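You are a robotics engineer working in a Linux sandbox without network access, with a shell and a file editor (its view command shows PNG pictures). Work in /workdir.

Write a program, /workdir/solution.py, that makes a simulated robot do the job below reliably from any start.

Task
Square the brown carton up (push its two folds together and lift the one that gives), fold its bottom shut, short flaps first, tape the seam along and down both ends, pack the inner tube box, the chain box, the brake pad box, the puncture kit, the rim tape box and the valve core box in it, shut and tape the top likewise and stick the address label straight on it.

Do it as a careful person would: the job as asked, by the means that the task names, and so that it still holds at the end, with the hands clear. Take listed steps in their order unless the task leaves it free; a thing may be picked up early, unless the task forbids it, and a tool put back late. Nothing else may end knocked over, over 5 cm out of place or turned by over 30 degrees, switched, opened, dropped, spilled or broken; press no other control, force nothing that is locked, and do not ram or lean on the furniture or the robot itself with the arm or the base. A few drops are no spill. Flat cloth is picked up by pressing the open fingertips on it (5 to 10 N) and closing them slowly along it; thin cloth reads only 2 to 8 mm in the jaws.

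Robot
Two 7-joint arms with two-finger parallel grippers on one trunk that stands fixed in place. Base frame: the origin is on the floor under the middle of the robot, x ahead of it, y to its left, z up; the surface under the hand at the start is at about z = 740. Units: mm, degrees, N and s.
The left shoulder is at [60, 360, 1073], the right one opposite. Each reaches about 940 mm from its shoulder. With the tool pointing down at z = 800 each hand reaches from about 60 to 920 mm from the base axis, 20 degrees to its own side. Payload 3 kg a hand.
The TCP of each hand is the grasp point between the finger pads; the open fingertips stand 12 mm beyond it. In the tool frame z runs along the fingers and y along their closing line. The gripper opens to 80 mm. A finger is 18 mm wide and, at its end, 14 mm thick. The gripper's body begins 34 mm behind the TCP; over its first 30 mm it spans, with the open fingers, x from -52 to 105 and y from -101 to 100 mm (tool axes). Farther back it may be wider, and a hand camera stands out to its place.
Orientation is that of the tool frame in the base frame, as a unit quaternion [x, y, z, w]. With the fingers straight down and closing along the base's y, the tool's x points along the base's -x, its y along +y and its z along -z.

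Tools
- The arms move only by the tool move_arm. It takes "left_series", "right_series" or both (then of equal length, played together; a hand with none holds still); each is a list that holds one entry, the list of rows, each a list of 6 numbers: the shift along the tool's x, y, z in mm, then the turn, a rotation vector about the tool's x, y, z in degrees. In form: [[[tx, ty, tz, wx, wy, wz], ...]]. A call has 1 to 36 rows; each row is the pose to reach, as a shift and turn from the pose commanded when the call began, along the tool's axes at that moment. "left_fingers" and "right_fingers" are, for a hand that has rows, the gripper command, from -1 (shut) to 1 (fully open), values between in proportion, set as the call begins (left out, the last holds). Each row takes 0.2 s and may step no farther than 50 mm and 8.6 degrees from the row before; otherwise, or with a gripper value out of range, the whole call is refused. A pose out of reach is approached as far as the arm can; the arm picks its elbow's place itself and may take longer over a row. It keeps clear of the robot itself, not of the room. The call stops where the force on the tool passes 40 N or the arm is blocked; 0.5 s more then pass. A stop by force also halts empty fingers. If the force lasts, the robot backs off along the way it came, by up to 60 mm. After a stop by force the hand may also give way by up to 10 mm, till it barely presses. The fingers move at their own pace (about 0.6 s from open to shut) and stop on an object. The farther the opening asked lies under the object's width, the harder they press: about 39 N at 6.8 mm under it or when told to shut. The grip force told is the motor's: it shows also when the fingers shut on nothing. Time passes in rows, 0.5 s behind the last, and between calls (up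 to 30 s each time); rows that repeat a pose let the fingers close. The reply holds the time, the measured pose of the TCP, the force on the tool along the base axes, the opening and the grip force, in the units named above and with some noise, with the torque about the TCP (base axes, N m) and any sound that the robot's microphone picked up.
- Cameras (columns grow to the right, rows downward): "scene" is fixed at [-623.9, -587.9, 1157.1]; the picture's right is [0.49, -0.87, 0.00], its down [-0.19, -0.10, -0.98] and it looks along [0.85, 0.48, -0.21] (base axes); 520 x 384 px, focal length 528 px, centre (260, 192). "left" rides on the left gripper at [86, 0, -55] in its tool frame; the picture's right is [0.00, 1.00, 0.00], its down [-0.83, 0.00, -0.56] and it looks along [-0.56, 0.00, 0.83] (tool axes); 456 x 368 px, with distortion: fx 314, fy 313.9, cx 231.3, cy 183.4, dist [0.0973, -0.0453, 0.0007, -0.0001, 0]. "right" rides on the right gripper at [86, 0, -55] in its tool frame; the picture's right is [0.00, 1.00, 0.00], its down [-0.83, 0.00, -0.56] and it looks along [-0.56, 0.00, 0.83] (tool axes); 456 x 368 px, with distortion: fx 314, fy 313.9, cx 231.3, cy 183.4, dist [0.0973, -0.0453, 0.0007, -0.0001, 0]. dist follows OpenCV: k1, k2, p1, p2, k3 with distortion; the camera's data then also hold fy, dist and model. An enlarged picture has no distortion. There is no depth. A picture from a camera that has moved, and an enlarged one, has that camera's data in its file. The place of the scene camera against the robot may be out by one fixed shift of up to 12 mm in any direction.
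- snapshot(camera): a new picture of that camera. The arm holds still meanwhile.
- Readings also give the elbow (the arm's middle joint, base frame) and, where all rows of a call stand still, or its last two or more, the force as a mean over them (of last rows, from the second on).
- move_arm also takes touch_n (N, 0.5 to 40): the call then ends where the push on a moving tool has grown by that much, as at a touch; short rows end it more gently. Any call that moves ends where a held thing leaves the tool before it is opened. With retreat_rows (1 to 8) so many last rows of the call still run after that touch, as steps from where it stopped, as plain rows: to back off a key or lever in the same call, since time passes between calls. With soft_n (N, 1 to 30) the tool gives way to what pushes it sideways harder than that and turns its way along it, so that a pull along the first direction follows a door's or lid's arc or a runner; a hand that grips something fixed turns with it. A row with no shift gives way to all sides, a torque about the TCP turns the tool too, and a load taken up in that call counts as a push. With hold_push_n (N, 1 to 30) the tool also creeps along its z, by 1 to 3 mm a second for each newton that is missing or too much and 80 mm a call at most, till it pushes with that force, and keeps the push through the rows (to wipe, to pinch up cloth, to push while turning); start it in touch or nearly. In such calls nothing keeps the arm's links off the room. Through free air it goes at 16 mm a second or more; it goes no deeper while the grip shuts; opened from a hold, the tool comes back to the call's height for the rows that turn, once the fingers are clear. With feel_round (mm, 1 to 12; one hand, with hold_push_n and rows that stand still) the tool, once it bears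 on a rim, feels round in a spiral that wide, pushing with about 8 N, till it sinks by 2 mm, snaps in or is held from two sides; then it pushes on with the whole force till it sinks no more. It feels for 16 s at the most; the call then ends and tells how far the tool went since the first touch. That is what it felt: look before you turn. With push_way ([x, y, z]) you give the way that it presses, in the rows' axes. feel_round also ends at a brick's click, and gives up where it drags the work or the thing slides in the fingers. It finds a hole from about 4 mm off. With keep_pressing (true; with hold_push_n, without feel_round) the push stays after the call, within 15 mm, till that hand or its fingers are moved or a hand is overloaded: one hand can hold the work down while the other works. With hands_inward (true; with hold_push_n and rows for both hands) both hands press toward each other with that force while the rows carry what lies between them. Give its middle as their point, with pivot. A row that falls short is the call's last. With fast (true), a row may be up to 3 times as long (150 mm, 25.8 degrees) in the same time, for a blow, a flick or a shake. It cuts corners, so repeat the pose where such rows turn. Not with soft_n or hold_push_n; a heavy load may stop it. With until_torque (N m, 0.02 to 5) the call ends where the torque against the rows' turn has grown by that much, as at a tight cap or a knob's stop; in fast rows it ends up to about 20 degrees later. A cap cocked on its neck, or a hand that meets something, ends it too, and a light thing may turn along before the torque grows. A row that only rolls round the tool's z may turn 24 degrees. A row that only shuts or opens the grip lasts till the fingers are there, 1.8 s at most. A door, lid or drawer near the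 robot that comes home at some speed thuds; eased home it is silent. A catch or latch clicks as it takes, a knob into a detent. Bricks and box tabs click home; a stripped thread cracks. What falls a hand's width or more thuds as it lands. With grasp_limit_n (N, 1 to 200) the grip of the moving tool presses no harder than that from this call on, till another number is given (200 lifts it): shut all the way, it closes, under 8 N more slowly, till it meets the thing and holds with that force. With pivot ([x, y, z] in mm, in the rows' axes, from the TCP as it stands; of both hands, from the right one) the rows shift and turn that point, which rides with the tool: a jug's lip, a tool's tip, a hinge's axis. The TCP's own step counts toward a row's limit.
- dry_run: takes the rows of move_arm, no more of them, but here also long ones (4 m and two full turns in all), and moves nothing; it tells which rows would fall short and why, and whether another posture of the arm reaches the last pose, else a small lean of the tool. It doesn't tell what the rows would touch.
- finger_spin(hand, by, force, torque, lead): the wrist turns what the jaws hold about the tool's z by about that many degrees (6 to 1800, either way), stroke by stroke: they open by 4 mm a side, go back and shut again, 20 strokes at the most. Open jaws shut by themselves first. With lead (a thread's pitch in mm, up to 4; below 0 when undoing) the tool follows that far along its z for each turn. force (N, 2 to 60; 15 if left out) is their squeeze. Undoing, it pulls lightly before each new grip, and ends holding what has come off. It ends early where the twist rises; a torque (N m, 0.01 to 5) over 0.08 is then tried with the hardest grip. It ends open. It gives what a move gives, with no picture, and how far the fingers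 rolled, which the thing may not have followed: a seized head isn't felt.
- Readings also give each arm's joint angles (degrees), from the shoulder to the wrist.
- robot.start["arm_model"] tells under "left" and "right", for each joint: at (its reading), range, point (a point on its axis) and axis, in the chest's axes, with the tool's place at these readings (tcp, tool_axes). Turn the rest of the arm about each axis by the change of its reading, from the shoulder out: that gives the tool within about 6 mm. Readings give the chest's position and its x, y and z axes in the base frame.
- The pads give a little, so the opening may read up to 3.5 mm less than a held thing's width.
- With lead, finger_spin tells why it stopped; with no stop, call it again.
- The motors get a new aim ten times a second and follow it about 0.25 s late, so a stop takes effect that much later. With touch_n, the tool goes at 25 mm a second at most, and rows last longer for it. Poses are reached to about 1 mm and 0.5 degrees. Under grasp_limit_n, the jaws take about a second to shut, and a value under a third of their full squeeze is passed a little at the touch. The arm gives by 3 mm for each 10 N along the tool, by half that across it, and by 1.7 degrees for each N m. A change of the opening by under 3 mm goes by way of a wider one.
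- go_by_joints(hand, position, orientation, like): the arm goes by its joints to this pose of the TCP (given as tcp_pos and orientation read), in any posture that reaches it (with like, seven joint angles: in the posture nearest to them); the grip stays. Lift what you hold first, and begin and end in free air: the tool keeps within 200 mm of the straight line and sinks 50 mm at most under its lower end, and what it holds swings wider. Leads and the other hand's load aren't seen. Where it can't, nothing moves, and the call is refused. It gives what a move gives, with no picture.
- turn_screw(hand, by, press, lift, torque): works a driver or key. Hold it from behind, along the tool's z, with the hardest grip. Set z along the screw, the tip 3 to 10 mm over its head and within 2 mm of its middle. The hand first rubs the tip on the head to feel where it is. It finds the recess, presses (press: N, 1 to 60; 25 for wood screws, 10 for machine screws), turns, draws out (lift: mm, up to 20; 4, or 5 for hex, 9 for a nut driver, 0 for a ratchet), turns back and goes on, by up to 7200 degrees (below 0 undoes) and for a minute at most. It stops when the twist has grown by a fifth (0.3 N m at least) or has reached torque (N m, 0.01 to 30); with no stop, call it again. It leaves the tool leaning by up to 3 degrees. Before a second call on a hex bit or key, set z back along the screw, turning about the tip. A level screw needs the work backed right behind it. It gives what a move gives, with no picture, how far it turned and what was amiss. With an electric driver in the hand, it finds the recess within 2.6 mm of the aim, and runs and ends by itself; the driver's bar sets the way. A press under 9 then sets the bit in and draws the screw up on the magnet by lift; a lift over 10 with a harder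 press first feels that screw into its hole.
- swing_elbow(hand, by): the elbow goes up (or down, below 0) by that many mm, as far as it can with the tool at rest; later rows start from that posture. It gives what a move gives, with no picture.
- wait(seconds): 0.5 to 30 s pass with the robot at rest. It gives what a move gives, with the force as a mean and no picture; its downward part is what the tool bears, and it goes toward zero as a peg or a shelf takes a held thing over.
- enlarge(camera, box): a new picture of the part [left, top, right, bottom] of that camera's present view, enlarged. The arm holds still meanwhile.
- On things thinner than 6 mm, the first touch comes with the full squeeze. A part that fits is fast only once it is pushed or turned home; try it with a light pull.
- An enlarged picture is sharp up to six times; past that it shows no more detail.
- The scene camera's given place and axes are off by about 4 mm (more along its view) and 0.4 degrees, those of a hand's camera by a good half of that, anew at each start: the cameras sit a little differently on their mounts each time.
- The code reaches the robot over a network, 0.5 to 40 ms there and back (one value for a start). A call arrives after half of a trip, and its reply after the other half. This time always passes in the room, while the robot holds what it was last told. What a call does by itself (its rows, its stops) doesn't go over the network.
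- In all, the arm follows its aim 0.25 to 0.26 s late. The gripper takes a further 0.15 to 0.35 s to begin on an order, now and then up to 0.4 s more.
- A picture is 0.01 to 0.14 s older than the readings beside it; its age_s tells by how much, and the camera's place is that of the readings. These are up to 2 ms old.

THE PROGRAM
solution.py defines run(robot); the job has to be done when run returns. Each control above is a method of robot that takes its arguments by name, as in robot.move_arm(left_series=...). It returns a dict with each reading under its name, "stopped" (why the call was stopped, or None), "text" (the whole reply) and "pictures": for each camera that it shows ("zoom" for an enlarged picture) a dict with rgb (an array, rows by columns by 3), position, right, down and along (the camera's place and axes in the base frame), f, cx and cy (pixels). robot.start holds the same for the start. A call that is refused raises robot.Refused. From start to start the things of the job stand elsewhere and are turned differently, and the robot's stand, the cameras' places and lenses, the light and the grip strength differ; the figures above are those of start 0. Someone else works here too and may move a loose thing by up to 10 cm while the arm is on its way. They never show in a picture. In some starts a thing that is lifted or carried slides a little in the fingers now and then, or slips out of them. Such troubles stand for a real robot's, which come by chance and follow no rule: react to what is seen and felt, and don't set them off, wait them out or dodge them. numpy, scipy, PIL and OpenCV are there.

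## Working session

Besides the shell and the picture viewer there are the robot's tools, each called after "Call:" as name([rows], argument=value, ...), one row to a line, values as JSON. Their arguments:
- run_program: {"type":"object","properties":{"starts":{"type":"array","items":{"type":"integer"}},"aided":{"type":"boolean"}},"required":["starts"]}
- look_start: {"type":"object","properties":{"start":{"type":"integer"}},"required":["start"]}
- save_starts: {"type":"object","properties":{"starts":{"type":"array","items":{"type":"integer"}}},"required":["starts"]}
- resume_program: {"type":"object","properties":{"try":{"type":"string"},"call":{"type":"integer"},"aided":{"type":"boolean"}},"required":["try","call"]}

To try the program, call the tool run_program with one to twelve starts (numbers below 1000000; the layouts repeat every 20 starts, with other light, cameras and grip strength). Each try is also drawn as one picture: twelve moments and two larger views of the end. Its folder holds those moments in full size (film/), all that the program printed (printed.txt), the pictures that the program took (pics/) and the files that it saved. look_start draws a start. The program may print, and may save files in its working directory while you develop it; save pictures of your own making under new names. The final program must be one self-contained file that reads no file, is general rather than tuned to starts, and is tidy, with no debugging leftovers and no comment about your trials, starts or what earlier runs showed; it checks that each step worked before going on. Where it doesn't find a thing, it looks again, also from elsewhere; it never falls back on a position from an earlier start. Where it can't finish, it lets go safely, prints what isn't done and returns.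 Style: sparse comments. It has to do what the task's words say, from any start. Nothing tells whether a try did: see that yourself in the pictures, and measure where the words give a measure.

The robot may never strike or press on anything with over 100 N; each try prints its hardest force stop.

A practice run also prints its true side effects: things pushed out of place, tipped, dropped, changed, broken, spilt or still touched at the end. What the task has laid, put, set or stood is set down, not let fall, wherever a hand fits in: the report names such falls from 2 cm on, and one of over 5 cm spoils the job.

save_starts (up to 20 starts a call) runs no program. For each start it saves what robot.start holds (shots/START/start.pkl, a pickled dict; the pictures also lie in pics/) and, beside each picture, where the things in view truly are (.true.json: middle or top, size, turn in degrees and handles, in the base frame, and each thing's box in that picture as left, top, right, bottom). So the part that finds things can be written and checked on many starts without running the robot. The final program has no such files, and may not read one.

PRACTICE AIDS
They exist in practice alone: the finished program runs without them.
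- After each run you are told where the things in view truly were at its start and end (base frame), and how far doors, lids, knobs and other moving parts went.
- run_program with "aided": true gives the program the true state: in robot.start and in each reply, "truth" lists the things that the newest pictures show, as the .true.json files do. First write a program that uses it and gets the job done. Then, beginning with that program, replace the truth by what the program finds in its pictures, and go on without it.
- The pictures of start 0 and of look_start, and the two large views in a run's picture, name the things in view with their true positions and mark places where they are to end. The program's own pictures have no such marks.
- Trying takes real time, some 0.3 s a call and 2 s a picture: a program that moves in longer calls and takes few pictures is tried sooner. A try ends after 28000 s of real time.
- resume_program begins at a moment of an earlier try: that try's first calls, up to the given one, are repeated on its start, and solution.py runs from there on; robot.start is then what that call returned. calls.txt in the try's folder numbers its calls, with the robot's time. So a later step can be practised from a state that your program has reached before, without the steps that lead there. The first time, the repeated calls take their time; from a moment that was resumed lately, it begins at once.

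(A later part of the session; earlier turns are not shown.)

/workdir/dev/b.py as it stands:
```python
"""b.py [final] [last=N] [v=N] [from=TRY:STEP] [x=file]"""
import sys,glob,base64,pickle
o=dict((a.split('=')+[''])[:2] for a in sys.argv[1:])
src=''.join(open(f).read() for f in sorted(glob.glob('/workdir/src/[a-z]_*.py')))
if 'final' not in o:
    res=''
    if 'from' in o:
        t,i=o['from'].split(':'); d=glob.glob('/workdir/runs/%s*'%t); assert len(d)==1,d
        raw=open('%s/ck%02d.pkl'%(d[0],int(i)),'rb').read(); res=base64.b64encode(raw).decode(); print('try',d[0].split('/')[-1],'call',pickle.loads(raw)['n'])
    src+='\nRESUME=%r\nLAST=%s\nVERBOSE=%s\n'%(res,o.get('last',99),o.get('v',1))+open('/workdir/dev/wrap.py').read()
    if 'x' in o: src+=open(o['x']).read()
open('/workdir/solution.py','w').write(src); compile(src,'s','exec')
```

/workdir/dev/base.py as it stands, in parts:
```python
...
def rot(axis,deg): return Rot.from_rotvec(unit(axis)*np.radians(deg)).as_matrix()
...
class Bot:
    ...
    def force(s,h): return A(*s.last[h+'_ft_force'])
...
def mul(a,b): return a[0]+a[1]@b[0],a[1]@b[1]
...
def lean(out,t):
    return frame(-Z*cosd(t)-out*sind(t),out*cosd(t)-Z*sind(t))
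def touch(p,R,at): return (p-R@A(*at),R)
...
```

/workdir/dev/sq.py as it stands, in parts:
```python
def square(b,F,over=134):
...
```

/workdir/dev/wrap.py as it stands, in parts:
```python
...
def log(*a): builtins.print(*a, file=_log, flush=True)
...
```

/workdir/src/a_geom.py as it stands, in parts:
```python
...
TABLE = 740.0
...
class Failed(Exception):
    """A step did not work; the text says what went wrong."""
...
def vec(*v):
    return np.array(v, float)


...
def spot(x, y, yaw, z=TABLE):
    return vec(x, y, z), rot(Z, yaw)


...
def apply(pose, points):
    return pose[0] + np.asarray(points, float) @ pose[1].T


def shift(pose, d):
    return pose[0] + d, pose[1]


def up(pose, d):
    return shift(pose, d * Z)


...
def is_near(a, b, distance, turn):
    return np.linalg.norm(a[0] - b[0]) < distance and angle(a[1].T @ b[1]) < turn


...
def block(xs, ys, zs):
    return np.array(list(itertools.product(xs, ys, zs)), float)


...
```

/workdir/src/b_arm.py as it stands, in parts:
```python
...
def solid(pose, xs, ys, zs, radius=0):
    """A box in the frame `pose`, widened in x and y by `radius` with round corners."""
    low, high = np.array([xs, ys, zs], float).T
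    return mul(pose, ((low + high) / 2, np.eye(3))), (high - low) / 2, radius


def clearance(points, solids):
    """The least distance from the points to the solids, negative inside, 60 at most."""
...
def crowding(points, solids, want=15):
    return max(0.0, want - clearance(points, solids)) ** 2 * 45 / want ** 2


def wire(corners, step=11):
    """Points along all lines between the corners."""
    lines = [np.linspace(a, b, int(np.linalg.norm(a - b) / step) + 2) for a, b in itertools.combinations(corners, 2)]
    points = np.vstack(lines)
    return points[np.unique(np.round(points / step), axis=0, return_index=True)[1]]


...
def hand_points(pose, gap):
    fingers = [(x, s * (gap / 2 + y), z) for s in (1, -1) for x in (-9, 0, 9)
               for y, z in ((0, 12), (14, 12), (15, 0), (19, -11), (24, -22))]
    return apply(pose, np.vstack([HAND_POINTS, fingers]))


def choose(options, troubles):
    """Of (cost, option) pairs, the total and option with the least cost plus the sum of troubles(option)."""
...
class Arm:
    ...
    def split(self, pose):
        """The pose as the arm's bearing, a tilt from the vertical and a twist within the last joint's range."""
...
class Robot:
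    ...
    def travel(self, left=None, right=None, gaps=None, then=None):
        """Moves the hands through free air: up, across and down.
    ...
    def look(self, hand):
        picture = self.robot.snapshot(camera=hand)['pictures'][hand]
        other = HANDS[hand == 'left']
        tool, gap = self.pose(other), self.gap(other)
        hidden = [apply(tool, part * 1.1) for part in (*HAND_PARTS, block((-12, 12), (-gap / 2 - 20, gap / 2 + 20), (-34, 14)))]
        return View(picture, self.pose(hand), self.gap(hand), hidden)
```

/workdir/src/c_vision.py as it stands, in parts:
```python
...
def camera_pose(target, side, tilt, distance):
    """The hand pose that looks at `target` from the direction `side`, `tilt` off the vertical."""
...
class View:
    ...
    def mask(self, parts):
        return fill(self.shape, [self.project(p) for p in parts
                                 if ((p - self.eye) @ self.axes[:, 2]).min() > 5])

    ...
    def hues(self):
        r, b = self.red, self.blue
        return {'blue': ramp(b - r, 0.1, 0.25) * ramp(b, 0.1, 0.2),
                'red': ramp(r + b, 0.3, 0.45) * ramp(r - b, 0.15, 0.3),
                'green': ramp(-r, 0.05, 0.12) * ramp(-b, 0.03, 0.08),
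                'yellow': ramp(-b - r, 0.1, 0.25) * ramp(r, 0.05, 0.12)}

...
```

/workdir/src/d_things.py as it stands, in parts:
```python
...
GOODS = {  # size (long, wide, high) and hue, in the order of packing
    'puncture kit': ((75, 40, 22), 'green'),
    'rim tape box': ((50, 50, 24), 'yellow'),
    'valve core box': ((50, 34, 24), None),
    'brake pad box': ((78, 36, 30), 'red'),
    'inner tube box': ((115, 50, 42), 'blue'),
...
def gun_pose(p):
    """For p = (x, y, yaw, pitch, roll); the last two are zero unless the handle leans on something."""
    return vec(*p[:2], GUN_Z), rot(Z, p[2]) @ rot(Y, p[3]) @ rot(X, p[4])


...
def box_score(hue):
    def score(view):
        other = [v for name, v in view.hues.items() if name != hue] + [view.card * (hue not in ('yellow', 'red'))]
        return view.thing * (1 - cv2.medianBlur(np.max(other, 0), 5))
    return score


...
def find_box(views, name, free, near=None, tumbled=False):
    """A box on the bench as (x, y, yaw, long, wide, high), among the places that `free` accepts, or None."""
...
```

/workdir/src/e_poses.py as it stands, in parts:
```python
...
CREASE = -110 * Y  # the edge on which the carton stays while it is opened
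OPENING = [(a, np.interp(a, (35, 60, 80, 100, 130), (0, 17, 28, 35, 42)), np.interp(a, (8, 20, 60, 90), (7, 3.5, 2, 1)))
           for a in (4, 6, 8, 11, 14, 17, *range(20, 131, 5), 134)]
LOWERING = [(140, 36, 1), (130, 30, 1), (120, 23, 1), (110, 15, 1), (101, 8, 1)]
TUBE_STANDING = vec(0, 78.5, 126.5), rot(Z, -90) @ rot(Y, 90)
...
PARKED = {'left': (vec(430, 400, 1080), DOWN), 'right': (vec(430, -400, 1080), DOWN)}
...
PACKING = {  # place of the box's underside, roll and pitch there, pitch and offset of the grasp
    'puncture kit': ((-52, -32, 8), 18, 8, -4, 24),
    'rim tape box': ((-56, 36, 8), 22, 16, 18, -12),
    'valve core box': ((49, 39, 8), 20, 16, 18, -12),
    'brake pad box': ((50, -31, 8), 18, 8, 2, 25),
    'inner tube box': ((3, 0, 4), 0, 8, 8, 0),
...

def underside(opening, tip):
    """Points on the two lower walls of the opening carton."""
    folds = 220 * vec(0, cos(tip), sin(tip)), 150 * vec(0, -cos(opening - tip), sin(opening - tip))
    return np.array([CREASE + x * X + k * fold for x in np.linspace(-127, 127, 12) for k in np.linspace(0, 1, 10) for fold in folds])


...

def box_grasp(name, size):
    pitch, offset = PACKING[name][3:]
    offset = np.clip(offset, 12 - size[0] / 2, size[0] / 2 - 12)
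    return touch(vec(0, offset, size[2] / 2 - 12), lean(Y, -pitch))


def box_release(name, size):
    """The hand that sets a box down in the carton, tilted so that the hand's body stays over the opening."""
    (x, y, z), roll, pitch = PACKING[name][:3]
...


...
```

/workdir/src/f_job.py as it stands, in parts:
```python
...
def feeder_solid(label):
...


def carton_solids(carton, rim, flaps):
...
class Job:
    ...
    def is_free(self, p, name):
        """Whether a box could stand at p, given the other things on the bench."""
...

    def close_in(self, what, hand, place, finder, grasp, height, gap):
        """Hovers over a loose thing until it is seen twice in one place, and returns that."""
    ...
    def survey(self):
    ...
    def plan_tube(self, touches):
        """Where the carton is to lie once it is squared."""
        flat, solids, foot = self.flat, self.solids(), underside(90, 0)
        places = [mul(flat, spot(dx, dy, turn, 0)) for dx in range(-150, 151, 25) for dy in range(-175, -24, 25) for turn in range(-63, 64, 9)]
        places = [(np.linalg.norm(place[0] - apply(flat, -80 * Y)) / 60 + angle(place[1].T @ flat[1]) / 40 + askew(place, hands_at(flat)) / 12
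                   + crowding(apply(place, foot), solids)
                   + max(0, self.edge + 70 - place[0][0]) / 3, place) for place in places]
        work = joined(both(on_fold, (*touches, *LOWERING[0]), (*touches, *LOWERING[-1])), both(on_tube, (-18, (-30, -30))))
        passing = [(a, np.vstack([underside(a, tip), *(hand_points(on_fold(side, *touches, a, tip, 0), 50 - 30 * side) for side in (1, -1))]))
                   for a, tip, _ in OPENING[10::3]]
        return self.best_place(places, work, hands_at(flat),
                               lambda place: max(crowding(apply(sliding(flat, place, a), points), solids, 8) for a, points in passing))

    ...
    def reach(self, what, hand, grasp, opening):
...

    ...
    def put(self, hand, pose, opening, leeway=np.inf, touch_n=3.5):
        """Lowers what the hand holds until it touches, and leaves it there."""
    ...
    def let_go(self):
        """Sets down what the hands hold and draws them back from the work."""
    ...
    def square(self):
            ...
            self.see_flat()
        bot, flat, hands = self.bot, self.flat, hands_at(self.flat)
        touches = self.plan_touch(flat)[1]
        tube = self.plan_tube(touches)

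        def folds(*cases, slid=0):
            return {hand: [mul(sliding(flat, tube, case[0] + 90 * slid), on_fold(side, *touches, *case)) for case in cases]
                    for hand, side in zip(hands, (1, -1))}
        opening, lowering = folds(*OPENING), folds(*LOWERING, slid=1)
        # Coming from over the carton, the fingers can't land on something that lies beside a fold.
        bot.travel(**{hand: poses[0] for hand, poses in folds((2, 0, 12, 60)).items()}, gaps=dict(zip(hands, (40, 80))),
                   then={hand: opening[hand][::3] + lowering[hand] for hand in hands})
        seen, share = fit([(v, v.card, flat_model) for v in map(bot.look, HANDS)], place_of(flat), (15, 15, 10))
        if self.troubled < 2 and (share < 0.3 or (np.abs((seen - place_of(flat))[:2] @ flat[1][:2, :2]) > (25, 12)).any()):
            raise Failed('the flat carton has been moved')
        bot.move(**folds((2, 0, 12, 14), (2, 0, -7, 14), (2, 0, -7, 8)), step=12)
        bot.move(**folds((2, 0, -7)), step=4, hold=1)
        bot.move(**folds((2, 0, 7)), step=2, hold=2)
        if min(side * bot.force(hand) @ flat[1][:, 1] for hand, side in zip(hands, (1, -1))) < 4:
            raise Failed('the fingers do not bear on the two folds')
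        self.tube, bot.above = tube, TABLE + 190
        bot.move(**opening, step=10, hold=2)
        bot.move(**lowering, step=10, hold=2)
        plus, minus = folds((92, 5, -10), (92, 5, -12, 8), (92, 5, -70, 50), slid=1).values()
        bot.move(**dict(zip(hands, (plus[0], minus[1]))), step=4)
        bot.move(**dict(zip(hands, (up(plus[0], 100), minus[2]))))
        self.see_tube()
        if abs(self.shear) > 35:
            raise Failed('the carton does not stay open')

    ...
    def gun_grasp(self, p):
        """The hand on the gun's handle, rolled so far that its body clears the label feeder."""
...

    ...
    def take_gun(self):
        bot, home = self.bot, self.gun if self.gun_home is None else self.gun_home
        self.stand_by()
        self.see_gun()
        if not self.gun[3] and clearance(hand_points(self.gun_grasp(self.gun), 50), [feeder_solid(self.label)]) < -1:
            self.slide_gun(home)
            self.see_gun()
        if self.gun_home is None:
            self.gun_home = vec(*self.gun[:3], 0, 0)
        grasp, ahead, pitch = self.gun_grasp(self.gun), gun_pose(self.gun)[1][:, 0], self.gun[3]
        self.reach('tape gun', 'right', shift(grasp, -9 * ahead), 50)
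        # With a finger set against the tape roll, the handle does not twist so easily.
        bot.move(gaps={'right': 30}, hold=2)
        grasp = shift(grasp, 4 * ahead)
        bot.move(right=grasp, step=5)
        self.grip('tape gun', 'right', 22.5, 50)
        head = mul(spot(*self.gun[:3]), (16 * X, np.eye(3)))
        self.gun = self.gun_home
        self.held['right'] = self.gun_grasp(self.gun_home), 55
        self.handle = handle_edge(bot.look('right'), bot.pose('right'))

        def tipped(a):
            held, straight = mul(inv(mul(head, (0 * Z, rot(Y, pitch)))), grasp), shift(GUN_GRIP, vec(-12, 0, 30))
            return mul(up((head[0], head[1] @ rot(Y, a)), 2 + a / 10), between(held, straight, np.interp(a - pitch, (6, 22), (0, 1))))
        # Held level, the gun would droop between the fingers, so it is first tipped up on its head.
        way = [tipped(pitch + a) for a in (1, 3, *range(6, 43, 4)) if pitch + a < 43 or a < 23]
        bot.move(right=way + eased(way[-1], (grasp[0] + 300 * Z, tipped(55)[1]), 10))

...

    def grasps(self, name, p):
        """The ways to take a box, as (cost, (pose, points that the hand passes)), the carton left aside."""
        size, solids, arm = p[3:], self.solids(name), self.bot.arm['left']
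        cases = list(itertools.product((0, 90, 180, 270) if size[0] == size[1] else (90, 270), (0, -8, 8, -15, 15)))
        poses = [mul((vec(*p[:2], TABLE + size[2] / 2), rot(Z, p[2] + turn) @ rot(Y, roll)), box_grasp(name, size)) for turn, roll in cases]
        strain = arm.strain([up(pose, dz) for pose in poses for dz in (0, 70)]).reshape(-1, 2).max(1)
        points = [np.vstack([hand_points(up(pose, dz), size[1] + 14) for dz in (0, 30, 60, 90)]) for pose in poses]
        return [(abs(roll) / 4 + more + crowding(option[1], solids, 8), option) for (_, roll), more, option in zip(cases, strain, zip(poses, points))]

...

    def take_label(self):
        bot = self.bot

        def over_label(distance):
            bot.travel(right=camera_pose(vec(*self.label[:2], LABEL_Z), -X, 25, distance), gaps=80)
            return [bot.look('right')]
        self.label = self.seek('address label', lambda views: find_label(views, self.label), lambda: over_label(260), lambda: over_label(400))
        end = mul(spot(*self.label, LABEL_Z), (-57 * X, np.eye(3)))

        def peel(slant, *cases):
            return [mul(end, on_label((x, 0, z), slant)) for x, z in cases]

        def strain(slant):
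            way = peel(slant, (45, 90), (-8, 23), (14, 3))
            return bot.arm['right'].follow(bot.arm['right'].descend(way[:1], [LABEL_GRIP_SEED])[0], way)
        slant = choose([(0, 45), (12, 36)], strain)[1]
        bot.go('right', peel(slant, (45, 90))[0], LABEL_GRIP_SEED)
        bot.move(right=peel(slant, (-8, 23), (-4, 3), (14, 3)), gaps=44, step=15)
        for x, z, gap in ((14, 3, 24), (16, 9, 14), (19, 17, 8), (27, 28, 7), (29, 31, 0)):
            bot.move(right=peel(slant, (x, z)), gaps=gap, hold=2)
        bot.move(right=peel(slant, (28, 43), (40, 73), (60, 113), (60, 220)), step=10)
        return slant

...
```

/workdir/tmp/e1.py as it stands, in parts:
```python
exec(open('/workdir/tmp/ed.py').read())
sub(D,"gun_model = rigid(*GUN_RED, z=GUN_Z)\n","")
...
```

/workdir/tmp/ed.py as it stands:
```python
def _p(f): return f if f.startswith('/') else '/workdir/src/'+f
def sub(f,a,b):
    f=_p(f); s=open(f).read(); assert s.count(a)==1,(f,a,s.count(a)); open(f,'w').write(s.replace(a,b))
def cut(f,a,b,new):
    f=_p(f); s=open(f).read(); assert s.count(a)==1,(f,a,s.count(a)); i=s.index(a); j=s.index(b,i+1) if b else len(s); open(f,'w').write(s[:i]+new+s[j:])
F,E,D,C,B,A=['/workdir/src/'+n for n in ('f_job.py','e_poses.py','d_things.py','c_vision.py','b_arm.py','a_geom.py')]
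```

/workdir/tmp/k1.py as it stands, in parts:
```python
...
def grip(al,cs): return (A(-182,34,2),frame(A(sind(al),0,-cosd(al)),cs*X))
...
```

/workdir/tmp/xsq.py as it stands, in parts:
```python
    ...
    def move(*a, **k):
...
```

```bash
cd /workdir; cat > tmp/e77.py <<'E'
exec(open('/workdir/tmp/ed.py').read())
# squeeze
sub(E,"""OPENING = [(a, np.interp(a, (35, 60, 80, 100, 130), (0, 17, 28, 35, 42)), np.interp(a, (8, 20, 60, 90), (7, 3.5, 2, 1)))
           for a in (4, 6, 8, 11, 14, 17, *range(20, 131, 5), 134)]
""","")
sub(E,"""def underside(opening, tip):""","""def opening_steps(press=7):
    \"\"\"The opening, tip and press for on_fold, from flat to well past square.\"\"\"
    return [(a, np.interp(a, (35, 60, 80, 100, 130), (0, 17, 28, 35, 42)), np.interp(a, (11, 25, 60, 90), (press, press / 2, 2, 1)))
            for a in (4, 6, 8, 11, 14, 17, *range(20, 131, 5), 134)]


def underside(opening, tip):""")
sub(F,"in OPENING[10::3]]","in opening_steps()[10::3]]")
sub(F,"opening, lowering = folds(*OPENING), folds(*LOWERING, slid=1)","opening, lowering = folds(*opening_steps()[::3]), folds(*LOWERING, slid=1)")
sub(F,"opening[hand][::3] + lowering[hand]","opening[hand] + lowering[hand]")
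cut(F,"        if min(side * bot.force(hand) @ flat[1][:, 1]","        bot.move(**lowering","""        squeeze = min(side * bot.force(hand) @ flat[1][:, 1] for hand, side in zip(hands, (1, -1)))
        if squeeze < 4:
            raise Failed('the fingers do not bear on the two folds')
        # Squeezed too lightly, the carton rises like a plate instead of opening.
        press = 7 + max(0, 22 - squeeze) / 3.2
        bot.move(**folds((2, 0, press)), step=2, hold=2)
        self.tube, bot.above = tube, TABLE + 190
        bot.move(**folds(*opening_steps(press)), step=10, hold=2)
""")
# gun
sub(F,"""        if not self.gun[3] and clearance(hand_points(self.gun_grasp(self.gun), 50), [feeder_solid(self.label)]) < -1:
""","""        cramped = self.troubled > 1 or clearance(hand_points(self.gun_grasp(self.gun), 66), [feeder_solid(self.label)]) < 2
        if cramped and not self.gun[3] and not is_near(gun_pose(self.gun), gun_pose(home), 12, 4):
""")
# grasps
cut(F,"    def grasps(self, name, p):","    def take_label","""    def grasps(self, name, p, pitches=(0,)):
        \"\"\"The ways to take a box, as (cost, (pose, points that the hand passes)), the carton left aside.\"\"\"
        size, solids, arm = p[3:], self.solids(name), self.bot.arm['left']
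        cases = list(itertools.product((0, 90, 180, 270) if size[0] == size[1] else (90, 270), (0, -8, 8, -15, 15), pitches))
        poses = [mul((vec(*p[:2], TABLE + size[2] / 2), rot(Z, p[2] + turn) @ rot(Y, roll)), box_grasp(name, size, pitch))
                 for turn, roll, pitch in cases]
        strain = arm.strain([up(pose, dz) for pose in poses for dz in (0, 70)]).reshape(-1, 2).max(1)
        points = [np.vstack([hand_points(up(pose, dz), size[1] + 14) for dz in (0, 30, 60, 90)]) for pose in poses]
        return [(abs(roll) / 4 + abs(pitch) + more + crowding(option[1], solids, 8), option)
                for (_, roll, pitch), more, option in zip(cases, strain, zip(poses, points))]

    def plan_grasp(self, name, p):
        solids, arm = carton_solids(self.carton, self.rim, self.flaps), self.bot.arm['left']
        twist = arm.split(mul(self.carton, box_release(name, p[3:])))[2]
        for pitches in ((0,), (0, -8, 8, -16, 16)):
            cost, (grasp, _) = choose(self.grasps(name, p, pitches),
                                      lambda option: [crowding(option[1], solids), abs(arm.split(option[0])[2] - twist) / 200])
            if cost < 25:
                break
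        return grasp

    def see_box(self, name):
        fallen = name in self.fallen
        self.goods[name] = self.close_in(name, 'left', self.goods[name],
                                         lambda views, near: find_box(views, name, lambda p: self.is_free(p, name), near, fallen),
                                         functools.partial(self.plan_grasp, name), 150 if fallen else 45, min(80, self.goods[name][4] + 16))

    def is_packed(self, name):
        self.bot.travel(left=camera_pose(self.carton[0], self.carton[1][:, 1], 8, 400), gaps=80)
        view, hue = self.bot.look('left'), GOODS[name][1]
        inside = view.mask([apply(self.carton, block((-110, 110), (-75, 75), (0, 40)))]) * view.valid
        return ((view.hues[hue] if hue else box_score(None)(view)) * inside).sum() > 300

    def lay_flat(self, name):
        \"\"\"Pushes over a box that has come to stand on its side or end.\"\"\"
        p, solids = self.goods[name], self.solids(name, carton=True)
        grasp, box = self.plan_grasp(name, p), spot(*p[:3])

        def pushed(side):
            return shift(grasp, side * (p[4] + 28) * box[1][:, 1])

        def troubles(side):
            lying = apply(box, wire(block((-p[3] / 2, p[3] / 2), (0, side * (p[4] / 2 + p[5])), (10, p[4]))))
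            yield crowding(lying, solids) + max(0, self.edge + 20 - lying[:, 0].min())
            yield crowding(hand_points(pushed(side), p[4] + 18), solids) + self.bot.arm['left'].strain([pushed(side)])[0]
        side = choose([(0, 1), (0, -1)], troubles)[1]
        self.reach(name, 'left', grasp, p[4] + 18)
        self.bot.move(left=pushed(side), step=5, touch_n=9)
        self.bot.move(left=up(self.bot.aim['left'], 60))
        self.see_box(name)

    def pack(self, name):
        if not is_near(self.bot.aim['right'], PARKED['right'], 20, 20):
            self.bot.travel(right=PARKED['right'])
        if name not in self.fallen or not self.is_packed(name):
            self.see_box(name)
            if self.goods[name][5] > GOODS[name][0][2] + 20:
                self.lay_flat(name)
            p = self.goods[name]
            grasp = self.plan_grasp(name, p)
            self.reach(name, 'left', grasp, p[4] + 18)
            self.grip(name, 'left', p[4] - 1, p[4] + 18)
            self.held['left'] = grasp, p[4] + 18
            self.put('left', mul(self.carton, box_release(name, p[3:])), p[4] + 8, 45)
        del self.goods[name]

""")
sub(E,"""def box_grasp(name, size):
    pitch, offset = PACKING[name][3:]""","""def box_grasp(name, size, more_pitch=0):
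    pitch, offset = PACKING[name][3:]""")
sub(E,"size[2] / 2 - 12), lean(Y, -pitch))","size[2] / 2 - 12), lean(Y, -pitch - more_pitch))")
E
python3 tmp/e77.py; grep -n "OPENING" src/* dev/*.py; cat dev/h.py | head -80
```

```text
"""Offline harness: runs the job from each layout's survey state against a tracking-IK mock and reports margins."""
import warnings; warnings.simplefilter('ignore')
import sys,os,glob,pickle,json,time
os.environ['OPENBLAS_NUM_THREADS']='1'
import numpy as np
SRC=os.environ.get('SRC','/workdir/src')
exec(compile(''.join(open(f).read() for f in sorted(glob.glob(SRC+'/[a-y]_*.py'))),'all.py','exec'))
np.set_printoptions(precision=1,suppress=True,linewidth=220)
CK={0:'061_start0',1:'067_start21',2:'058_start2',3:'064_start3',4:'067_start24',5:'067_start25',6:'067_start26',7:'064_start7',8:'067_start28',9:'061_start9',10:'064_start10',11:'064_start11',12:'067_start32',13:'067_start33',14:'067_start34',15:'068_start35',16:'068_start36',17:'068_start37',18:'068_start38',19:'068_start39'}
def fk1(arm,q):
    R,t,P,A=np.eye(3),np.zeros(3),[],[]
    for point,axis,a in zip(arm.points,arm.axes,q-arm.at):
        P.append(R@point+t); A.append(R@axis); R=R@rot(axis,a); t=P[-1]-R@point
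    return R@arm.tool[0]+t,R@arm.tool[1],np.array(P),np.array(A)
LAM=float(os.environ.get('LAM',1e-3)); SC=float(os.environ.get('SC',1000))
def rv(R):
    a=np.arccos(np.clip((np.trace(R)-1)/2,-1,1)); v=vec(R[2,1]-R[1,2],R[0,2]-R[2,0],R[1,0]-R[0,1])
    return v*(0.5 if a<1e-6 else a/(2*np.sin(a)))
def track1(arm,q,pose):
    for k in range(25):
        p,R,P,A=fk1(arm,q); e=np.r_[(pose[0]-p)/SC,rv(pose[1]@R.T)]
        if np.linalg.norm(e[:3])*SC<0.4 and np.linalg.norm(e[3:])<0.003: return q,0,P
        J=np.vstack([np.cross(A,p-P).T/SC,A.T])
        for _ in range(2):
            d=np.degrees(J.T@np.linalg.solve(J@J.T+LAM*np.eye(6),e)); d*=min(1,5/np.abs(d).max())
            hit=(q+d<arm.low)|(q+d>arm.high)
            if not hit.any(): break
            J[:,hit]=0
        q=np.clip(q+d,arm.low,arm.high)
    return q,max(np.linalg.norm(e[:3])*SC,np.degrees(np.linalg.norm(e[3:]))*3),P
def segd(a,b,c,d):
    u=np.linspace(a,b,12); v=np.linspace(c,d,12); return np.linalg.norm(u[:,None]-v,axis=2).min()
def hand_solids(pose,gap):
    return [solid(pose,(-26,26),(-101,101),(-98,-34)),solid(pose,(-52,-30),(-22,22),(-78,-38)),solid(pose,(30,105),(-15,15),(-85,-55)),solid(pose,(0,0),(0,0),(-250,-105),50),solid(pose,(-9,9),(-gap/2-14,gap/2+14),(-34,12))]
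GUNP=np.vstack([disc(0,0,13,(-28,0,28)),disc(-105,57,52,(-28,0,28)),wire(block((-294,-60),(19,41),(-13,13)),20)])
class Mock:
    class Refused(Exception): pass
    def __init__(s,ck):
        s.st=dict(ck['start']); s.arm={h:Arm(s.st,h) for h in HANDS}; s.cmd={h:camera_pose(vec(*xy,TABLE),-X,14,495) for h,xy in zip(HANDS,SURVEY[0])}; s.q={h:s.arm[h].solve([s.cmd[h]])[0][0] for h in HANDS}
        s.g={h:80 for h in HANDS}; s.rows=[]; s.calls=0; s.job=None; s.step=''; s.notes=[]; s.gos=[]; s.P={h:fk1(s.arm[h],s.q[h])[2] for h in HANDS}; s.start=s.rep()
    def frames(s):
        fr=sys._getframe(); o=[]
        while fr: o.append(fr); fr=fr.f_back
        return o
    def rep(s):
        s.calls+=1; r=dict(s.st,stopped=None,text='heard: rip')
        for h in HANDS:
            r[h+'_tcp_pos']=list(s.cmd[h][0]); r[h+'_orientation']=list(Rotation.from_matrix(s.cmd[h][1]).as_quat()); r[h+'_finger_gap']=s.g[h]; r[h+'_joint angles']=list(s.q[h]); r[h+'_torque']=[0,0,0]; r[h+'_ft_force']=[0,0,0]; r[h+'_grasp_force']=30
        d=unit(s.cmd['left'][0]-s.cmd['right'][0])
        for fr in s.frames():
            n=fr.f_code.co_name
            if n in('clamp','square','bear') and not any(f.f_code.co_name in('settle','travel','go') for f in s.frames()): r['left_ft_force']=list(14*d); r['right_ft_force']=list(-12*d)
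            if n=='drag': r['left_ft_force']=r['right_ft_force']=[0,0,6]; break
            if n=='go' and 'x' in fr.f_locals and 'tilt' in fr.f_locals:
                ro=fr.f_locals['self']; p=ro.at; t=ro.tilt; a=vec(sin(t),-cos(t)); b=vec(cos(t),sin(t)); C=0.33*np.outer(a,a)+1.5*np.outer(b,b); F=np.zeros(2)
                for _ in range(100):
                    q=p+C@F; best=None
                    for hx,top in ((113.5,-0.5),(108,3.5)):
                        dd=q-vec(np.clip(q[0],-hx,hx),min(q[1],top)); L=np.linalg.norm(dd)
                        if best is None or L<best[0]: best=L,dd/max(L,1e-6)
                    L,nn=best; f=max(0,np.linalg.norm(F)+0.3*(12-L)); F=0.7*F+0.3*f*nn
                if np.linalg.norm(F)>0.5: F=F-1.0*vec(-nn[1],nn[0])
                F3=ro.carton[1]@vec(F[0],0,F[1]); hand=s.cmd['right']; gun=mul(hand,inv(ro.grip))
                r['right_torque']=list((np.cross(gun[0]-hand[0],F3)-np.cross(gun[1]@GUN_MIDDLE,GUN_WEIGHT))/1000); r['right_ft_force']=list(F3-GUN_WEIGHT)
                if t<43 and p[0]<-110: r['text']='heard: snap'
        return r
    def where(s):
        return '/'.join(f.f_code.co_name for f in s.frames()[::-1] if f.f_code.co_filename=='all.py' and f.f_code.co_name not in('move','<lambda>','attempt','seek','<listcomp>'))
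    def note(s,moving,where):
        job=s.job; m={'step':s.step,'where':where,'call':s.calls,'q':{h:s.q[h].copy() for h in HANDS},'pose':dict(s.cmd),'moving':moving}
        pts={h:hand_points(s.cmd[h],s.g[h]) for h in HANDS}
        m['hh']=clearance(pts['left'],hand_solids(s.cmd['right'],s.g['right']))
        seg={h:[(s.P[h][3],s.P[h][5]),(s.P[h][5],apply(s.cmd[h],-110*Z))] for h in HANDS}
        m['aa']=min(segd(*a,*b) for a in seg['left'] for b in seg['right'])
        but=next((f.f_locals.get('what') or f.f_locals.get('name') for f in s.frames() if f.f_code.co_name in('pack',)),None)
        if any(k in where for k in('tape','gun')): but='tape gun'
        sol=job.solids(but,carton=False)
        if 'label' in where: sol=[x for x in sol if x[1][2]!=37.5]
        m['room']={h:clearance(pts[h],sol) for h in moving}
        if 'pack' in where and 'left' in moving and 'put' not in where: m['flap']=clearance(pts['left'],job.solids(but,carton=True)[-5:])
```

```bash
cd /workdir; cat > tmp/e78.py <<'E'
exec(open('/workdir/tmp/ed.py').read())
sub(F,"""        if name not in self.fallen or not self.is_packed(name):
            self.see_box(name)
            if""","""        try:
            self.see_box(name)
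        except Failed:
            # A box that slipped and is nowhere on the bench may have fallen into the carton.
            if name not in self.fallen or self.bot.reply['stopped'] or not self.is_packed(name):
                raise
        else:
            if""")
E
python3 tmp/e78.py; sed -n 80,200p dev/h.py
```

```text
        if 'pack' in where and 'left' in moving and 'put' not in where: m['flap']=clearance(pts['left'],job.solids(but,carton=True)[-5:])
        if 'right' in job.held and 'right' in moving and 'put/' not in where+'/' and 'take_gun' not in where:
            gp=apply(mul(s.cmd['right'],inv(GUN_GRIP)),GUNP); m['gun']=clearance(gp,sol+hand_solids(s.cmd['left'],s.g['left'])+([] if where.endswith('/go') else carton_solids(job.carton,job.rim,[90]*4)))
            m['gunz']=gp[:,2].min()-TABLE
        s.rows.append(m)
    def rows_of(s,h,ser): return [mul(s.cmd[h],(vec(*r[:3]),Rotation.from_rotvec(r[3:],degrees=True).as_matrix())) for r in ser[0]]
    def follow(s,h,q,a,b):
        n=int(max(np.linalg.norm(b[0]-a[0])/30,angle(a[1].T@b[1])/5))+1
        for k in range(n): q,err,P=track1(s.arm[h],q,between(a,b,(k+1)/n))
        return q,err,P
    def move_arm(s,left_series=None,right_series=None,left_fingers=None,right_fingers=None,**k):
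        json.dumps([left_series,right_series,left_fingers,right_fingers,k]); where=s.where()
        ways={h:s.rows_of(h,ser) for h,ser in zip(HANDS,(left_series,right_series)) if ser}
        for ser in (left_series,right_series):
            if ser:
                r=np.array([[0]*6]+ser[0]); assert 2<=len(r)<=37 and np.linalg.norm(np.diff(r[:,:3],axis=0),axis=1).max()<=50
                Rs=Rotation.from_rotvec(r[:,3:],degrees=True); assert np.degrees((Rs[:-1].inv()*Rs[1:]).magnitude()).max()<=8.6
        for h,f in zip(HANDS,(left_fingers,right_fingers)):
            if f is not None:
                s.g[h]=40*(f+1)
                for fr in s.frames():
                    if fr.f_code.co_name=='grip' and s.g[h]<1: s.g[h]=fr.f_locals['width']
        n=len(next(iter(ways.values())))
        if 'put' in where and 'touch_n' in k: n-=2
        for i in range(n):
            short=False
            for h,w in ways.items():
                s.q[h],err,s.P[h]=s.follow(h,s.q[h],s.cmd[h],w[i]); s.cmd[h]=w[i]
                if err>4: short=True; s.notes.append('SHORT %s %s %s q%s'%(where,h,w[i][0],np.round(s.q[h]).astype(int))); s.cmd[h]=fk1(s.arm[h],s.q[h])[:2]
            s.note(list(ways),where)
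            if short: break
        if os.environ.get('V'): print('  ',s.calls,where,*['%s %s %s'%(h[0],np.round(s.cmd[h][0]).astype(int),np.round(s.q[h]).astype(int).tolist()) for h in ways])
        return s.rep()
    def dry_run(s,left_series=None,right_series=None,**k):
        text=''
        for h,ser in zip(HANDS,(left_series,right_series)):
            if not ser: continue
            assert len(ser[0])<=36
            q,a=s.q[h],s.cmd[h]
            for b in s.rows_of(h,ser):
                q,err,_=s.follow(h,q,a,b); a=b
                if err>4: text+=f'{h} hand would fall short\n'; s.notes.append('dry %s %s'%(s.where(),h)); break
        return {'text':text or 'every row is in reach','stopped':None}
    def go_by_joints(s,hand,position,orientation,like=None):
        pose=vec(*position),Rotation.from_quat(orientation).as_matrix(); q=vec(*like)
        q,err,P=s.follow(hand,q,fk1(s.arm[hand],q)[:2],pose)
        if err>4: s.notes.append('REFUSED %s'%s.where()); raise s.Refused('no posture')
        s.gos.append('%s%s%s'%(s.step,hand[0],'p'*('prepare' in s.where()))); s.q[hand],s.cmd[hand],s.P[hand]=q,pose,P; s.note([hand],s.where())
        if os.environ.get('V'): print('  ',s.calls,'GO',s.where(),hand,np.round(q).astype(int).tolist())
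        return s.rep()
    def wait(s,seconds): return s.rep()
def load(lay):
    ck=pickle.load(open('/workdir/runs/%s/ck01.pkl'%CK[lay],'rb')) if os.path.exists('/workdir/runs/%s/ck01.pkl'%CK[lay]) else None
    m=Mock(ck); job=m.job=Job(m); job.__dict__.update({k:v for k,v in ck['job'].items() if k in('flat','gun','label','leaflet','edge','goods')})
    for n,p in job.goods.items():
        if len(p)==3: job.goods[n]=vec(*p,*GOODS[n][0])
    job.bot.look=lambda h:Dummy()
    G=globals(); job.gun=vec(*job.gun[:3],0,0); gun0=job.gun.copy()
    G.update(find_flat=lambda *a:place_of(job.flat),find_gun=lambda *a:gun0.copy(),find_label=lambda v,near=None,z=815:vec(*near),find_box=lambda v,n,free,near,*a:near.copy(),
      find_tube=lambda v,near:vec(*near,0),find_carton=lambda v,rim,near,flaps:vec(*near,0,*flaps),fit=lambda s,p,*a:(p,1),tape_contrast=lambda *a:0.5,handle_edge=lambda *a:vec(50,0,-9))
    job.scan(); m.rows=[]
    return m,job
class Dummy: card=None
def play(lay,last=99):
    m,job=load(lay); m.flat0=job.flat; plans=[]; pd=job.plan_drag
    def pd2(): t0=time.time(); r=pd(); plans.append('drag%s:%.0f(%.0fs)'%(np.round(place_of(r[-1])-place_of(job.flat)).astype(int),cost[0],time.time()-t0)); return r
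    job.plan_drag=pd2; plan=Job.best_place; ch=choose; cost=[0]
    def ch2(*a): r=ch(*a); cost[0]=r[0]; return r
    globals()['choose']=ch2
    def plan2(*a,**k):
        t0=time.time(); r=plan(job,*a,**k); plans.append('%s%s:%.0f'%(m.step,str(np.round(place_of(r)).astype(int).tolist()).replace(' ',''),cost[0])+'(%.0fs)'%(time.time()-t0)*(time.time()-t0>6)); return r
    job.best_place=plan2
    for i,(name,step) in enumerate(job.steps()):
        if not 1<=i<=last: continue
        m.step=i
        try: step()
        except Failed as e: m.notes.append('FAILED %d %s'%(i,e)); break
    globals()['choose']=ch
    return m,job,plans
def report(lay,last=99):
    t0=time.time(); m,job,plans=play(lay,last); out=['L%d flat%s edge %.0f %s rows %d %.0fs'%(lay,np.round(place_of(m.flat0)).astype(int),job.edge,' '.join(plans),len(m.rows),time.time()-t0)]
    W={}
    def worst(key,r,v):
        k=(r['step'],key); w=r['where'].split('/'); w=w[0][:6]+'/'+w[-1][:6] if len(w)>1 else w[0][:9]
        if k not in W or v<W[k][0]: W[k]=v,w
    for r in m.rows:
        for h in r['moving']:
            q=r['q'][h]; a=m.arm[h]; c=h[0]
            if q[5]<3: worst(c+'q6',r,q[5])
            if q[3]<38: worst(c+'q4',r,q[3])
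            sp=np.minimum(q-a.low,a.high-q)
            if sp.min()<7 and sp.argmin()!=5: worst(c+'lim%d'%(sp.argmin()+1),r,sp.min())
            if r['room'][h]<4: worst(c+'room',r,r['room'][h])
        if r['hh']<6: worst('hh',r,r['hh'])
        if r.get('gun',99)<10: worst('gun',r,r['gun'])
        if r['aa']<150: worst('aa',r,r['aa'])
        if r.get('flap',99)<8: worst('flap',r,r['flap'])
    out.append('    '+'; '.join('%s %s %.0f %s'%(k[0],k[1],v[0],v[1]) for k,v in W.items())+' GO '+' '.join(g[:-1] for g in m.gos if g[-1]=='p'))
    out+=['    '+n for n in m.notes]
    return '\n'.join(out)
if __name__=='__main__':
    o=dict(a.split('=') for a in sys.argv[1:] if '=' in a); lays=[int(a) for a in sys.argv[1:] if '=' not in a] or range(20)
    if len(lays)==1: print(report(lays[0],int(o.get('last',99)))); sys.exit()
    import multiprocessing as mp
    with mp.Pool(2) as pool:
        for r in pool.imap(functools.partial(report,last=int(o.get('last',99))),lays): print(r,flush=True)
```

```bash
cd /workdir; cat > tmp/xlay.py <<'E'

def experiment(job, px):
    job.survey(); bot = job.bot
    flat = solid(job.flat, (-127, 127), (-260, 110), (0, 20))
    globals()['carton_solids'] = lambda *a: [flat]
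    job.carton = spot(450, 0, 90)
    bot.travel(right=PARKED['right'])
    for name in ('brake pad box', 'rim tape box', 'valve core box', 'inner tube box', 'chain box'):
        try:
            job.see_box(name); p = job.goods[name]; sol = job.solids(name, carton=True); arm = bot.arm['left']
            def poses(turn):
                box = (vec(*p[:2], TABLE + p[5] / 2), rot(Z, p[2] + turn))
                g = touch(vec(0, 22 - p[3] / 2, p[5] / 2 - 14), lean(Y, -35))
                return mul(box, g), mul((vec(*p[:2], TABLE + p[3] / 2), box[1] @ rot(X, -90)), g)
            c, turn = choose([(0, t) for t in (90, 270)], lambda t: [crowding(hand_points(q, p[4] + 18), sol, 5) + arm.strain([q])[0] for q in poses(t)])
            log('STAND', name, c)
            if c > 30: continue
            a, b = poses(turn)
            job.reach(name, 'left', a, p[4] + 18); job.grip(name, 'left', p[4] - 1, p[4] + 18)
            bot.move(left=[up(a, 90), up(b, 50)]); bot.move(left=up(b, -10), step=4, touch_n=3.5)
            bot.move(gaps={'left': p[4] + 18}, hold=3); bot.move(left=up(bot.aim['left'], 100))
            job.fallen.add(name); job.see_box(name); log('NOW', job.goods[name])
            if job.goods[name][5] > GOODS[name][0][2] + 20:
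                job.lay_flat(name); log('AFTER', job.goods[name])
        except Failed as e:
            log('FAILED', name, e); job.let_go()
    job.carton = None
    job.square()
E
python3 dev/b.py x=tmp/xlay.py v=1
```

```text
(no output)
```

Call:
run_program(starts=[82,69], aided=true)

```text
start 82: the program ran to its end; ended at 151 s after 89 calls; force stops 1, the hardest at 57 N; side effects: none; picture: runs/078_start82/film.png
truly, at the start (base frame, mm): brown carton middle [423.0, 100.0, 742.0], turned -90.0 degrees; inner tube box middle [420.0, 412.0, 761.0], turned 117.0 degrees; brown carton inside top [378.0, 100.0, 818.0], turned -90.0 degrees; chain box middle [314.0, 415.0, 754.0], turned 84.0 degrees; brake pad box middle [600.0, 31.0, 755.0], turned -131.0 degrees; puncture kit middle [638.0, 167.0, 751.0], turned -103.0 degrees; rim tape box middle [671.0, 353.0, 752.0], turned 76.0 degrees; valve core box middle [512.0, 381.0, 752.0], turned -127.0 degrees; address label middle [423.0, -410.0, 815.0], turned -90.0 degrees; brown carton back top flap middle [512.0, -50.0, 751.0], turned to 0.0 degrees (shut 90.0, open 0.0); brown carton back wall middle [423.0, -50.0, 751.0], turned to 178.0 degrees (shut 90.0, open 0.0); red tape gun middle [452.0, -255.0, 769.0], turned 0.0 degrees; brown carton back bottom flap middle [334.0, -50.0, 751.0], turned to 0.0 degrees (shut 90.0, open 0.0); leaflet middle [787.0, 25.0, 873.0], turned -90.0 degrees; brown carton front top flap middle [512.0, 100.0, 742.0], turned to 0.0 degrees (shut 90.0, open 0.0); brown carton left top flap middle [508.0, 135.0, 748.0], turned to 0.0 degrees (shut 90.0, open 0.0)
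truly, at the end (base frame, mm): brown carton middle [422.0, 26.0, 742.0], turned -90.0 degrees; inner tube box middle [413.0, 436.0, 797.0], turned 102.0 degrees; chain box middle [314.0, 415.0, 754.0], turned 84.0 degrees; brake pad box middle [632.0, 65.0, 755.0], turned 48.0 degrees; puncture kit middle [638.0, 167.0, 751.0], turned -103.0 degrees; rim tape box middle [671.0, 353.0, 752.0], turned 76.0 degrees; valve core box middle [512.0, 381.0, 752.0], turned -127.0 degrees; address label middle [423.0, -410.0, 815.0], turned -90.0 degrees; brown carton back wall middle [422.0, 0.0, 893.0], turned to 99.8 degrees (shut 90.0, open 0.0); brown carton back top flap middle [511.0, 0.0, 893.0], turned to 0.0 degrees (shut 90.0, open 0.0); brown carton back bottom flap middle [333.0, 1.0, 893.0], turned to 0.0 degrees (shut 90.0, open 0.0); brown carton right wall middle [421.0, -99.0, 817.0], turned to 80.2 degrees (shut 90.0, open 0.0); brown carton left wall middle [422.0, 125.0, 818.0], turned to 80.2 degrees (shut 90.0, open 0.0); brown carton right top flap middle [506.0, -99.0, 817.0], turned to -0.0 degrees (shut 90.0, open 0.0); brown carton right bottom flap middle [336.0, -98.0, 817.0], turned to -0.0 degrees (shut 90.0, open 0.0); brown carton left top flap middle [507.0, 125.0, 818.0], turned to 0.0 degrees (shut 90.0, open 0.0)
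truly, parts that move: brown carton back top flap turns from 90 (shut) to 0 (open) degrees: 0 at the start, 0 to 0 on the way, 0 at the end; brown carton back wall turns from 90 (shut) to 0 (open) degrees: 178 at the start, 45.9 to 178 on the way, 99.8 at the end; brown carton back bottom flap turns from 90 (shut) to 0 (open) degrees: 0 at the start, 0 to 0 on the way, 0 at the end; brown carton front top flap turns from 90 (shut) to 0 (open) degrees: 0 at the start, 0 to 0 on the way, 0 at the end; brown carton left top flap turns from 90 (shut) to 0 (open) degrees: 0 at the start, 0 to 0 on the way, 0 at the end; brown carton left wall turns from 90 (shut) to 0 (open) degrees: 2 at the start, 2 to 134.1 on the way, 80.2 at the end; brown carton left bottom flap turns from 90 (shut) to 0 (open) degrees: 0 at the start, 0 to 0 on the way, 0 at the end; brown carton right top flap turns from 90 (shut) to 0 (open) degrees: -0 at the start, -0 to -0 on the way, -0 at the end

start 69: the program ran to its end; ended at 182 s after 116 calls; force stops 0; side effects: none; picture: runs/078_start69/film.png
truly, at the start (base frame, mm): brown carton middle [548.0, 39.0, 742.0], turned -89.0 degrees; inner tube box middle [458.0, 243.0, 761.0], turned 160.0 degrees; brown carton inside top [503.0, 38.0, 818.0], turned -89.0 degrees; chain box middle [603.0, 344.0, 754.0], turned 57.0 degrees; brake pad box middle [655.0, 219.0, 755.0], turned -19.0 degrees; puncture kit middle [722.0, 103.0, 751.0], turned 87.0 degrees; rim tape box middle [502.0, 363.0, 752.0], turned 92.0 degrees; valve core box middle [706.0, 355.0, 752.0], turned 22.0 degrees; address label middle [607.0, -446.0, 815.0], turned -95.0 degrees; brown carton back bottom flap middle [462.0, -113.0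, 751.0], turned to 0.0 degrees (shut 90.0, open 0.0); brown carton back wall middle [551.0, -111.0, 751.0], turned to 178.0 degrees (shut 90.0, open 0.0); brown carton right bottom flap middle [467.0, -148.0, 744.0], turned to -0.0 degrees (shut 90.0, open 0.0); brown carton front bottom flap middle [459.0, 37.0, 742.0], turned to 0.0 degrees (shut 90.0, open 0.0); brown carton left bottom flap middle [462.0, 72.0, 748.0], turned to 0.0 degrees (shut 90.0, open 0.0); brown carton back top flap middle [640.0, -109.0, 751.0], turned to 0.0 degrees (shut 90.0, open 0.0); brown carton left wall middle [547.0, 74.0, 748.0], turned to 2.0 degrees (shut 90.0, open 0.0)
truly, at the end (base frame, mm): brown carton middle [549.0, -58.0, 742.0], turned -88.0 degrees; inner tube box middle [458.0, 243.0, 761.0], turned 160.0 degrees; chain box middle [580.0, 303.0, 754.0], turned 63.0 degrees; brake pad box middle [655.0, 219.0, 755.0], turned -19.0 degrees; puncture kit middle [722.0, 103.0, 751.0], turned 87.0 degrees; rim tape box middle [496.0, 404.0, 765.0], turned -55.0 degrees; valve core box middle [706.0, 355.0, 752.0], turned 22.0 degrees; address label middle [607.0, -446.0, 815.0], turned -95.0 degrees; brown carton back wall middle [550.0, -84.0, 893.0], turned to 100.1 degrees (shut 90.0, open 0.0); brown carton back bottom flap middle [461.0, -86.0, 893.0], turned to 0.0 degrees (shut 90.0, open 0.0); brown carton back top flap middle [639.0, -81.0, 893.0], turned to 0.0 degrees (shut 90.0, open 0.0); brown carton right wall middle [553.0, -182.0, 817.0], turned to 79.9 degrees (shut 90.0, open 0.0); brown carton left wall middle [547.0, 41.0, 818.0], turned to 79.9 degrees (shut 90.0, open 0.0); brown carton right bottom flap middle [468.0, -185.0, 817.0], turned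 to 0.0 degrees (shut 90.0, open 0.0); brown carton right top flap middle [638.0, -180.0, 817.0], turned to 0.0 degrees (shut 90.0, open 0.0); brown carton left top flap middle [632.0, 44.0, 818.0], turned to 0.0 degrees (shut 90.0, open 0.0)
truly, parts that move: brown carton back bottom flap turns from 90 (shut) to 0 (open) degrees: 0 at the start, 0 to 0 on the way, 0 at the end; brown carton back wall turns from 90 (shut) to 0 (open) degrees: 178 at the start, 46 to 178 on the way, 100.1 at the end; brown carton right bottom flap turns from 90 (shut) to 0 (open) degrees: -0 at the start, -0 to -0 on the way, 0 at the end; brown carton front bottom flap turns from 90 (shut) to 0 (open) degrees: 0 at the start, 0 to 0 on the way, 0 at the end; brown carton left bottom flap turns from 90 (shut) to 0 (open) degrees: 0 at the start, 0 to 0.1 on the way, 0.1 at the end; brown carton back top flap turns from 90 (shut) to 0 (open) degrees: 0 at the start, 0 to 0 on the way, 0 at the end; brown carton left wall turns from 90 (shut) to 0 (open) degrees: 2 at the start, 2 to 134 on the way, 79.9 at the end; brown carton right wall turns from 90 (shut) to 0 (open) degrees: 2 at the start, 2 to 79.9 on the way, 79.9 at the end
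```

```bash
cd /workdir; for s in 82 69; do grep -E "STAND|NOW|AFTER|FAILED|None|SOUND|stopped|find_tube" runs/078_start$s/log.txt | sed 's/  */ /g; s/\[ /[/g; s/ r \[.*stopped/ stopped/' | cut -c1-170;  grep -A7 hover runs/078_start$s/log.txt | sed 's/  */ /g; s/\[ /[/g' | cut -c1-200; done
```

```text
STAND brake pad box 9.422711539447965
 22 move 41s l [609 39 807] F[0.7 0.1 0.2] g36 [-14, 61, 41, 88, 15, 66, -123] stopped in row 14 (left hand): the force on the tool changed by as much as was asked; the c
NOW [599.3 34.9 138.3 36. 30. 78. ]
AFTER [627.1 62.9 48.6 78. 36. 30. ]
STAND rim tape box 610.8838952756364
STAND valve core box 256.51509180872455
STAND inner tube box 0.0
 60 move 94s l [412 429 890] F[-0.3 -0.6 0.5] g0 [2, -2, -33, 158, 70, 59, -152] stopped in row 15 (left hand): the held thing left the tool; the commanded pose is now th
FAILED inner tube box stopped in row 15 (left hand): the held thing left the tool; the commanded pose is now the measured one
 66 move 105s l [308 424 828] F[0.6 -0.8 -0.4] g71 [-78, -16, 66, 171, 59, 40, 15] stopped in row 3 (left hand): the force on the tool passed its limit at 57 N (the readi
FAILED chain box stopped in row 3 (left hand): the force on the tool passed its limit at 57 N (the readings are from after the stop); the commanded pose is now the measur
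 89 find_tube [424.5 28.9 0.1 -10.2] err [2.5 2.9] 0.1 C[422.0, 26.0, 742.0] y-90.0 t0 bbf=0 btf=0 bw=99.8 lbf=0 ltf=0 lw=80.2 rbf=-0 rtf=-0 rw=80.2 0.3s
 hover [1.2 -2.7 0.1] share 0.67
 78 move 124s l [399 232 762] F[1.3 -0.8 0.2] g40 r [401 -125 776] F[-0.1 0.8 -0.3] g80 
 79 move 126s l [400 231 754] F[-0.1 0.5 -0.1] g40 r [400 -125 768] F[-0.1 0.3 -0.4] g80 
 80 move 128s l [400 223 754] F[-0.2 15.8 2.3] g40 r [400 -117 768] F[1.3 -14.3 2.6] g80 
 81 move 129s l [400 223 754] F[0.2 23.8 3.7] g40 r [400 -117 768] F[0.7 -24.8 1.8] g80 
 82 move 137s l [400 134 879] F[-0.5 1.7 -1. ] g40 [29, -2, 5, 157, 52, 22, -105] r [400 -94 922] F[-0.7 -1.1 0.3] g80 [26, -6, 4, 155, 85, 38, -44] 
 83 move 140s l [400 101 892] F[0. 0.8 -0.3] g40 r [399 -59 935] F[0. -1.7 -1.1] g80 
 84 move 144s l [400 155 774] F[0.3 0.4 -0.3] g40 [26, 20, -5, 149, 100, 44, -164] r [400 -37 918] F[0.1 -0.1 -0.3] g80 [31, -1, 13, 149, 32, 23, 15] 
STAND brake pad box 200.00367692047107
STAND rim tape box 0.0
 27 move 39s l [501 372 790] F[1.2 -0.1 -0.2] g49 [-48, 32, 30, 135, 51, 50, -152] stopped in row 11 (left hand): the force on the tool changed by as much as was asked; t
NOW [501.5 362.2 3.4 50. 24. 50. ]
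AFTER [496.3 405. 22.9 50. 24. 50. ]
STAND valve core box 718.435036153141
STAND inner tube box 1301.7812529456999
STAND chain box 0.0
 63 move 92s l [609 354 817] F[0.7 -0.3 -2.8] g55 [-54, 61, 50, 97, -3, 77, -127] stopped in row 15 (left hand): the force on the tool changed by as much as was asked; th
 70 find_box chain box None 0.2s
NOW [610.8 343. 147.4 55. 28. 95. ]
AFTER [579. 305.5 63.2 95. 55. 28. ]
 116 find_tube [548.3 -60.9 1.3 -8.3] err [1.3 -109.9] -0.7 C[547.0, 49.0, 742.0] y-88.0 t0 bbf=0 btf=0 bw=100.1 lbf=0.1 ltf=0 lw=79.9 rbf=0 rtf=0 rw=79.9 0.2s
 hover [-1.4 -2.2 1.2] share 0.69
 104 move 152s l [535 176 762] F[0.5 -0.1 -0.6] g40 r [544 -180 776] F[0.3 -0.6 0.3] g80 
 105 move 153s l [534 176 754] F[0. -0.3 0.2] g40 r [544 -180 768] F[-0.2 -0.9 -0.7] g80 
 106 move 155s l [534 168 754] F[0.2 13.8 1.3] g40 r [545 -172 768] F[1.3 -13.2 0.4] g80 
 107 move 157s l [536 167 754] F[-0.6 18.8 2.9] g40 r [544 -172 767] F[0.6 -19. 1.2] g80 
 108 move 164s l [537 69 878] F[0.2 1.2 -0.2] g40 [-17, 24, 45, 132, -4, 23, -61] r [544 -170 917] F[-0.3 -1.4 0. ] g80 [18, 10, -6, 134, 65, 50, -41] 
 109 move 167s l [538 21 892] F[-0.4 2.6 0. ] g40 [-37, 46, 66, 134, 6, 8, -79] r [543 -139 934] F[0.5 -0.7 0.4] g80 [17, 10, -5, 133, 72, 54, -43] 
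 110 move 171s l [536 74 775] F[-1.3 0.2 -0.5] g40 [-37, 60, 55, 133, -1, 2, -89] r [542 -117 918] F[-0.3 0.4 0. ] g80 [30, 10, -6, 132, 30, 35, -2] 
```

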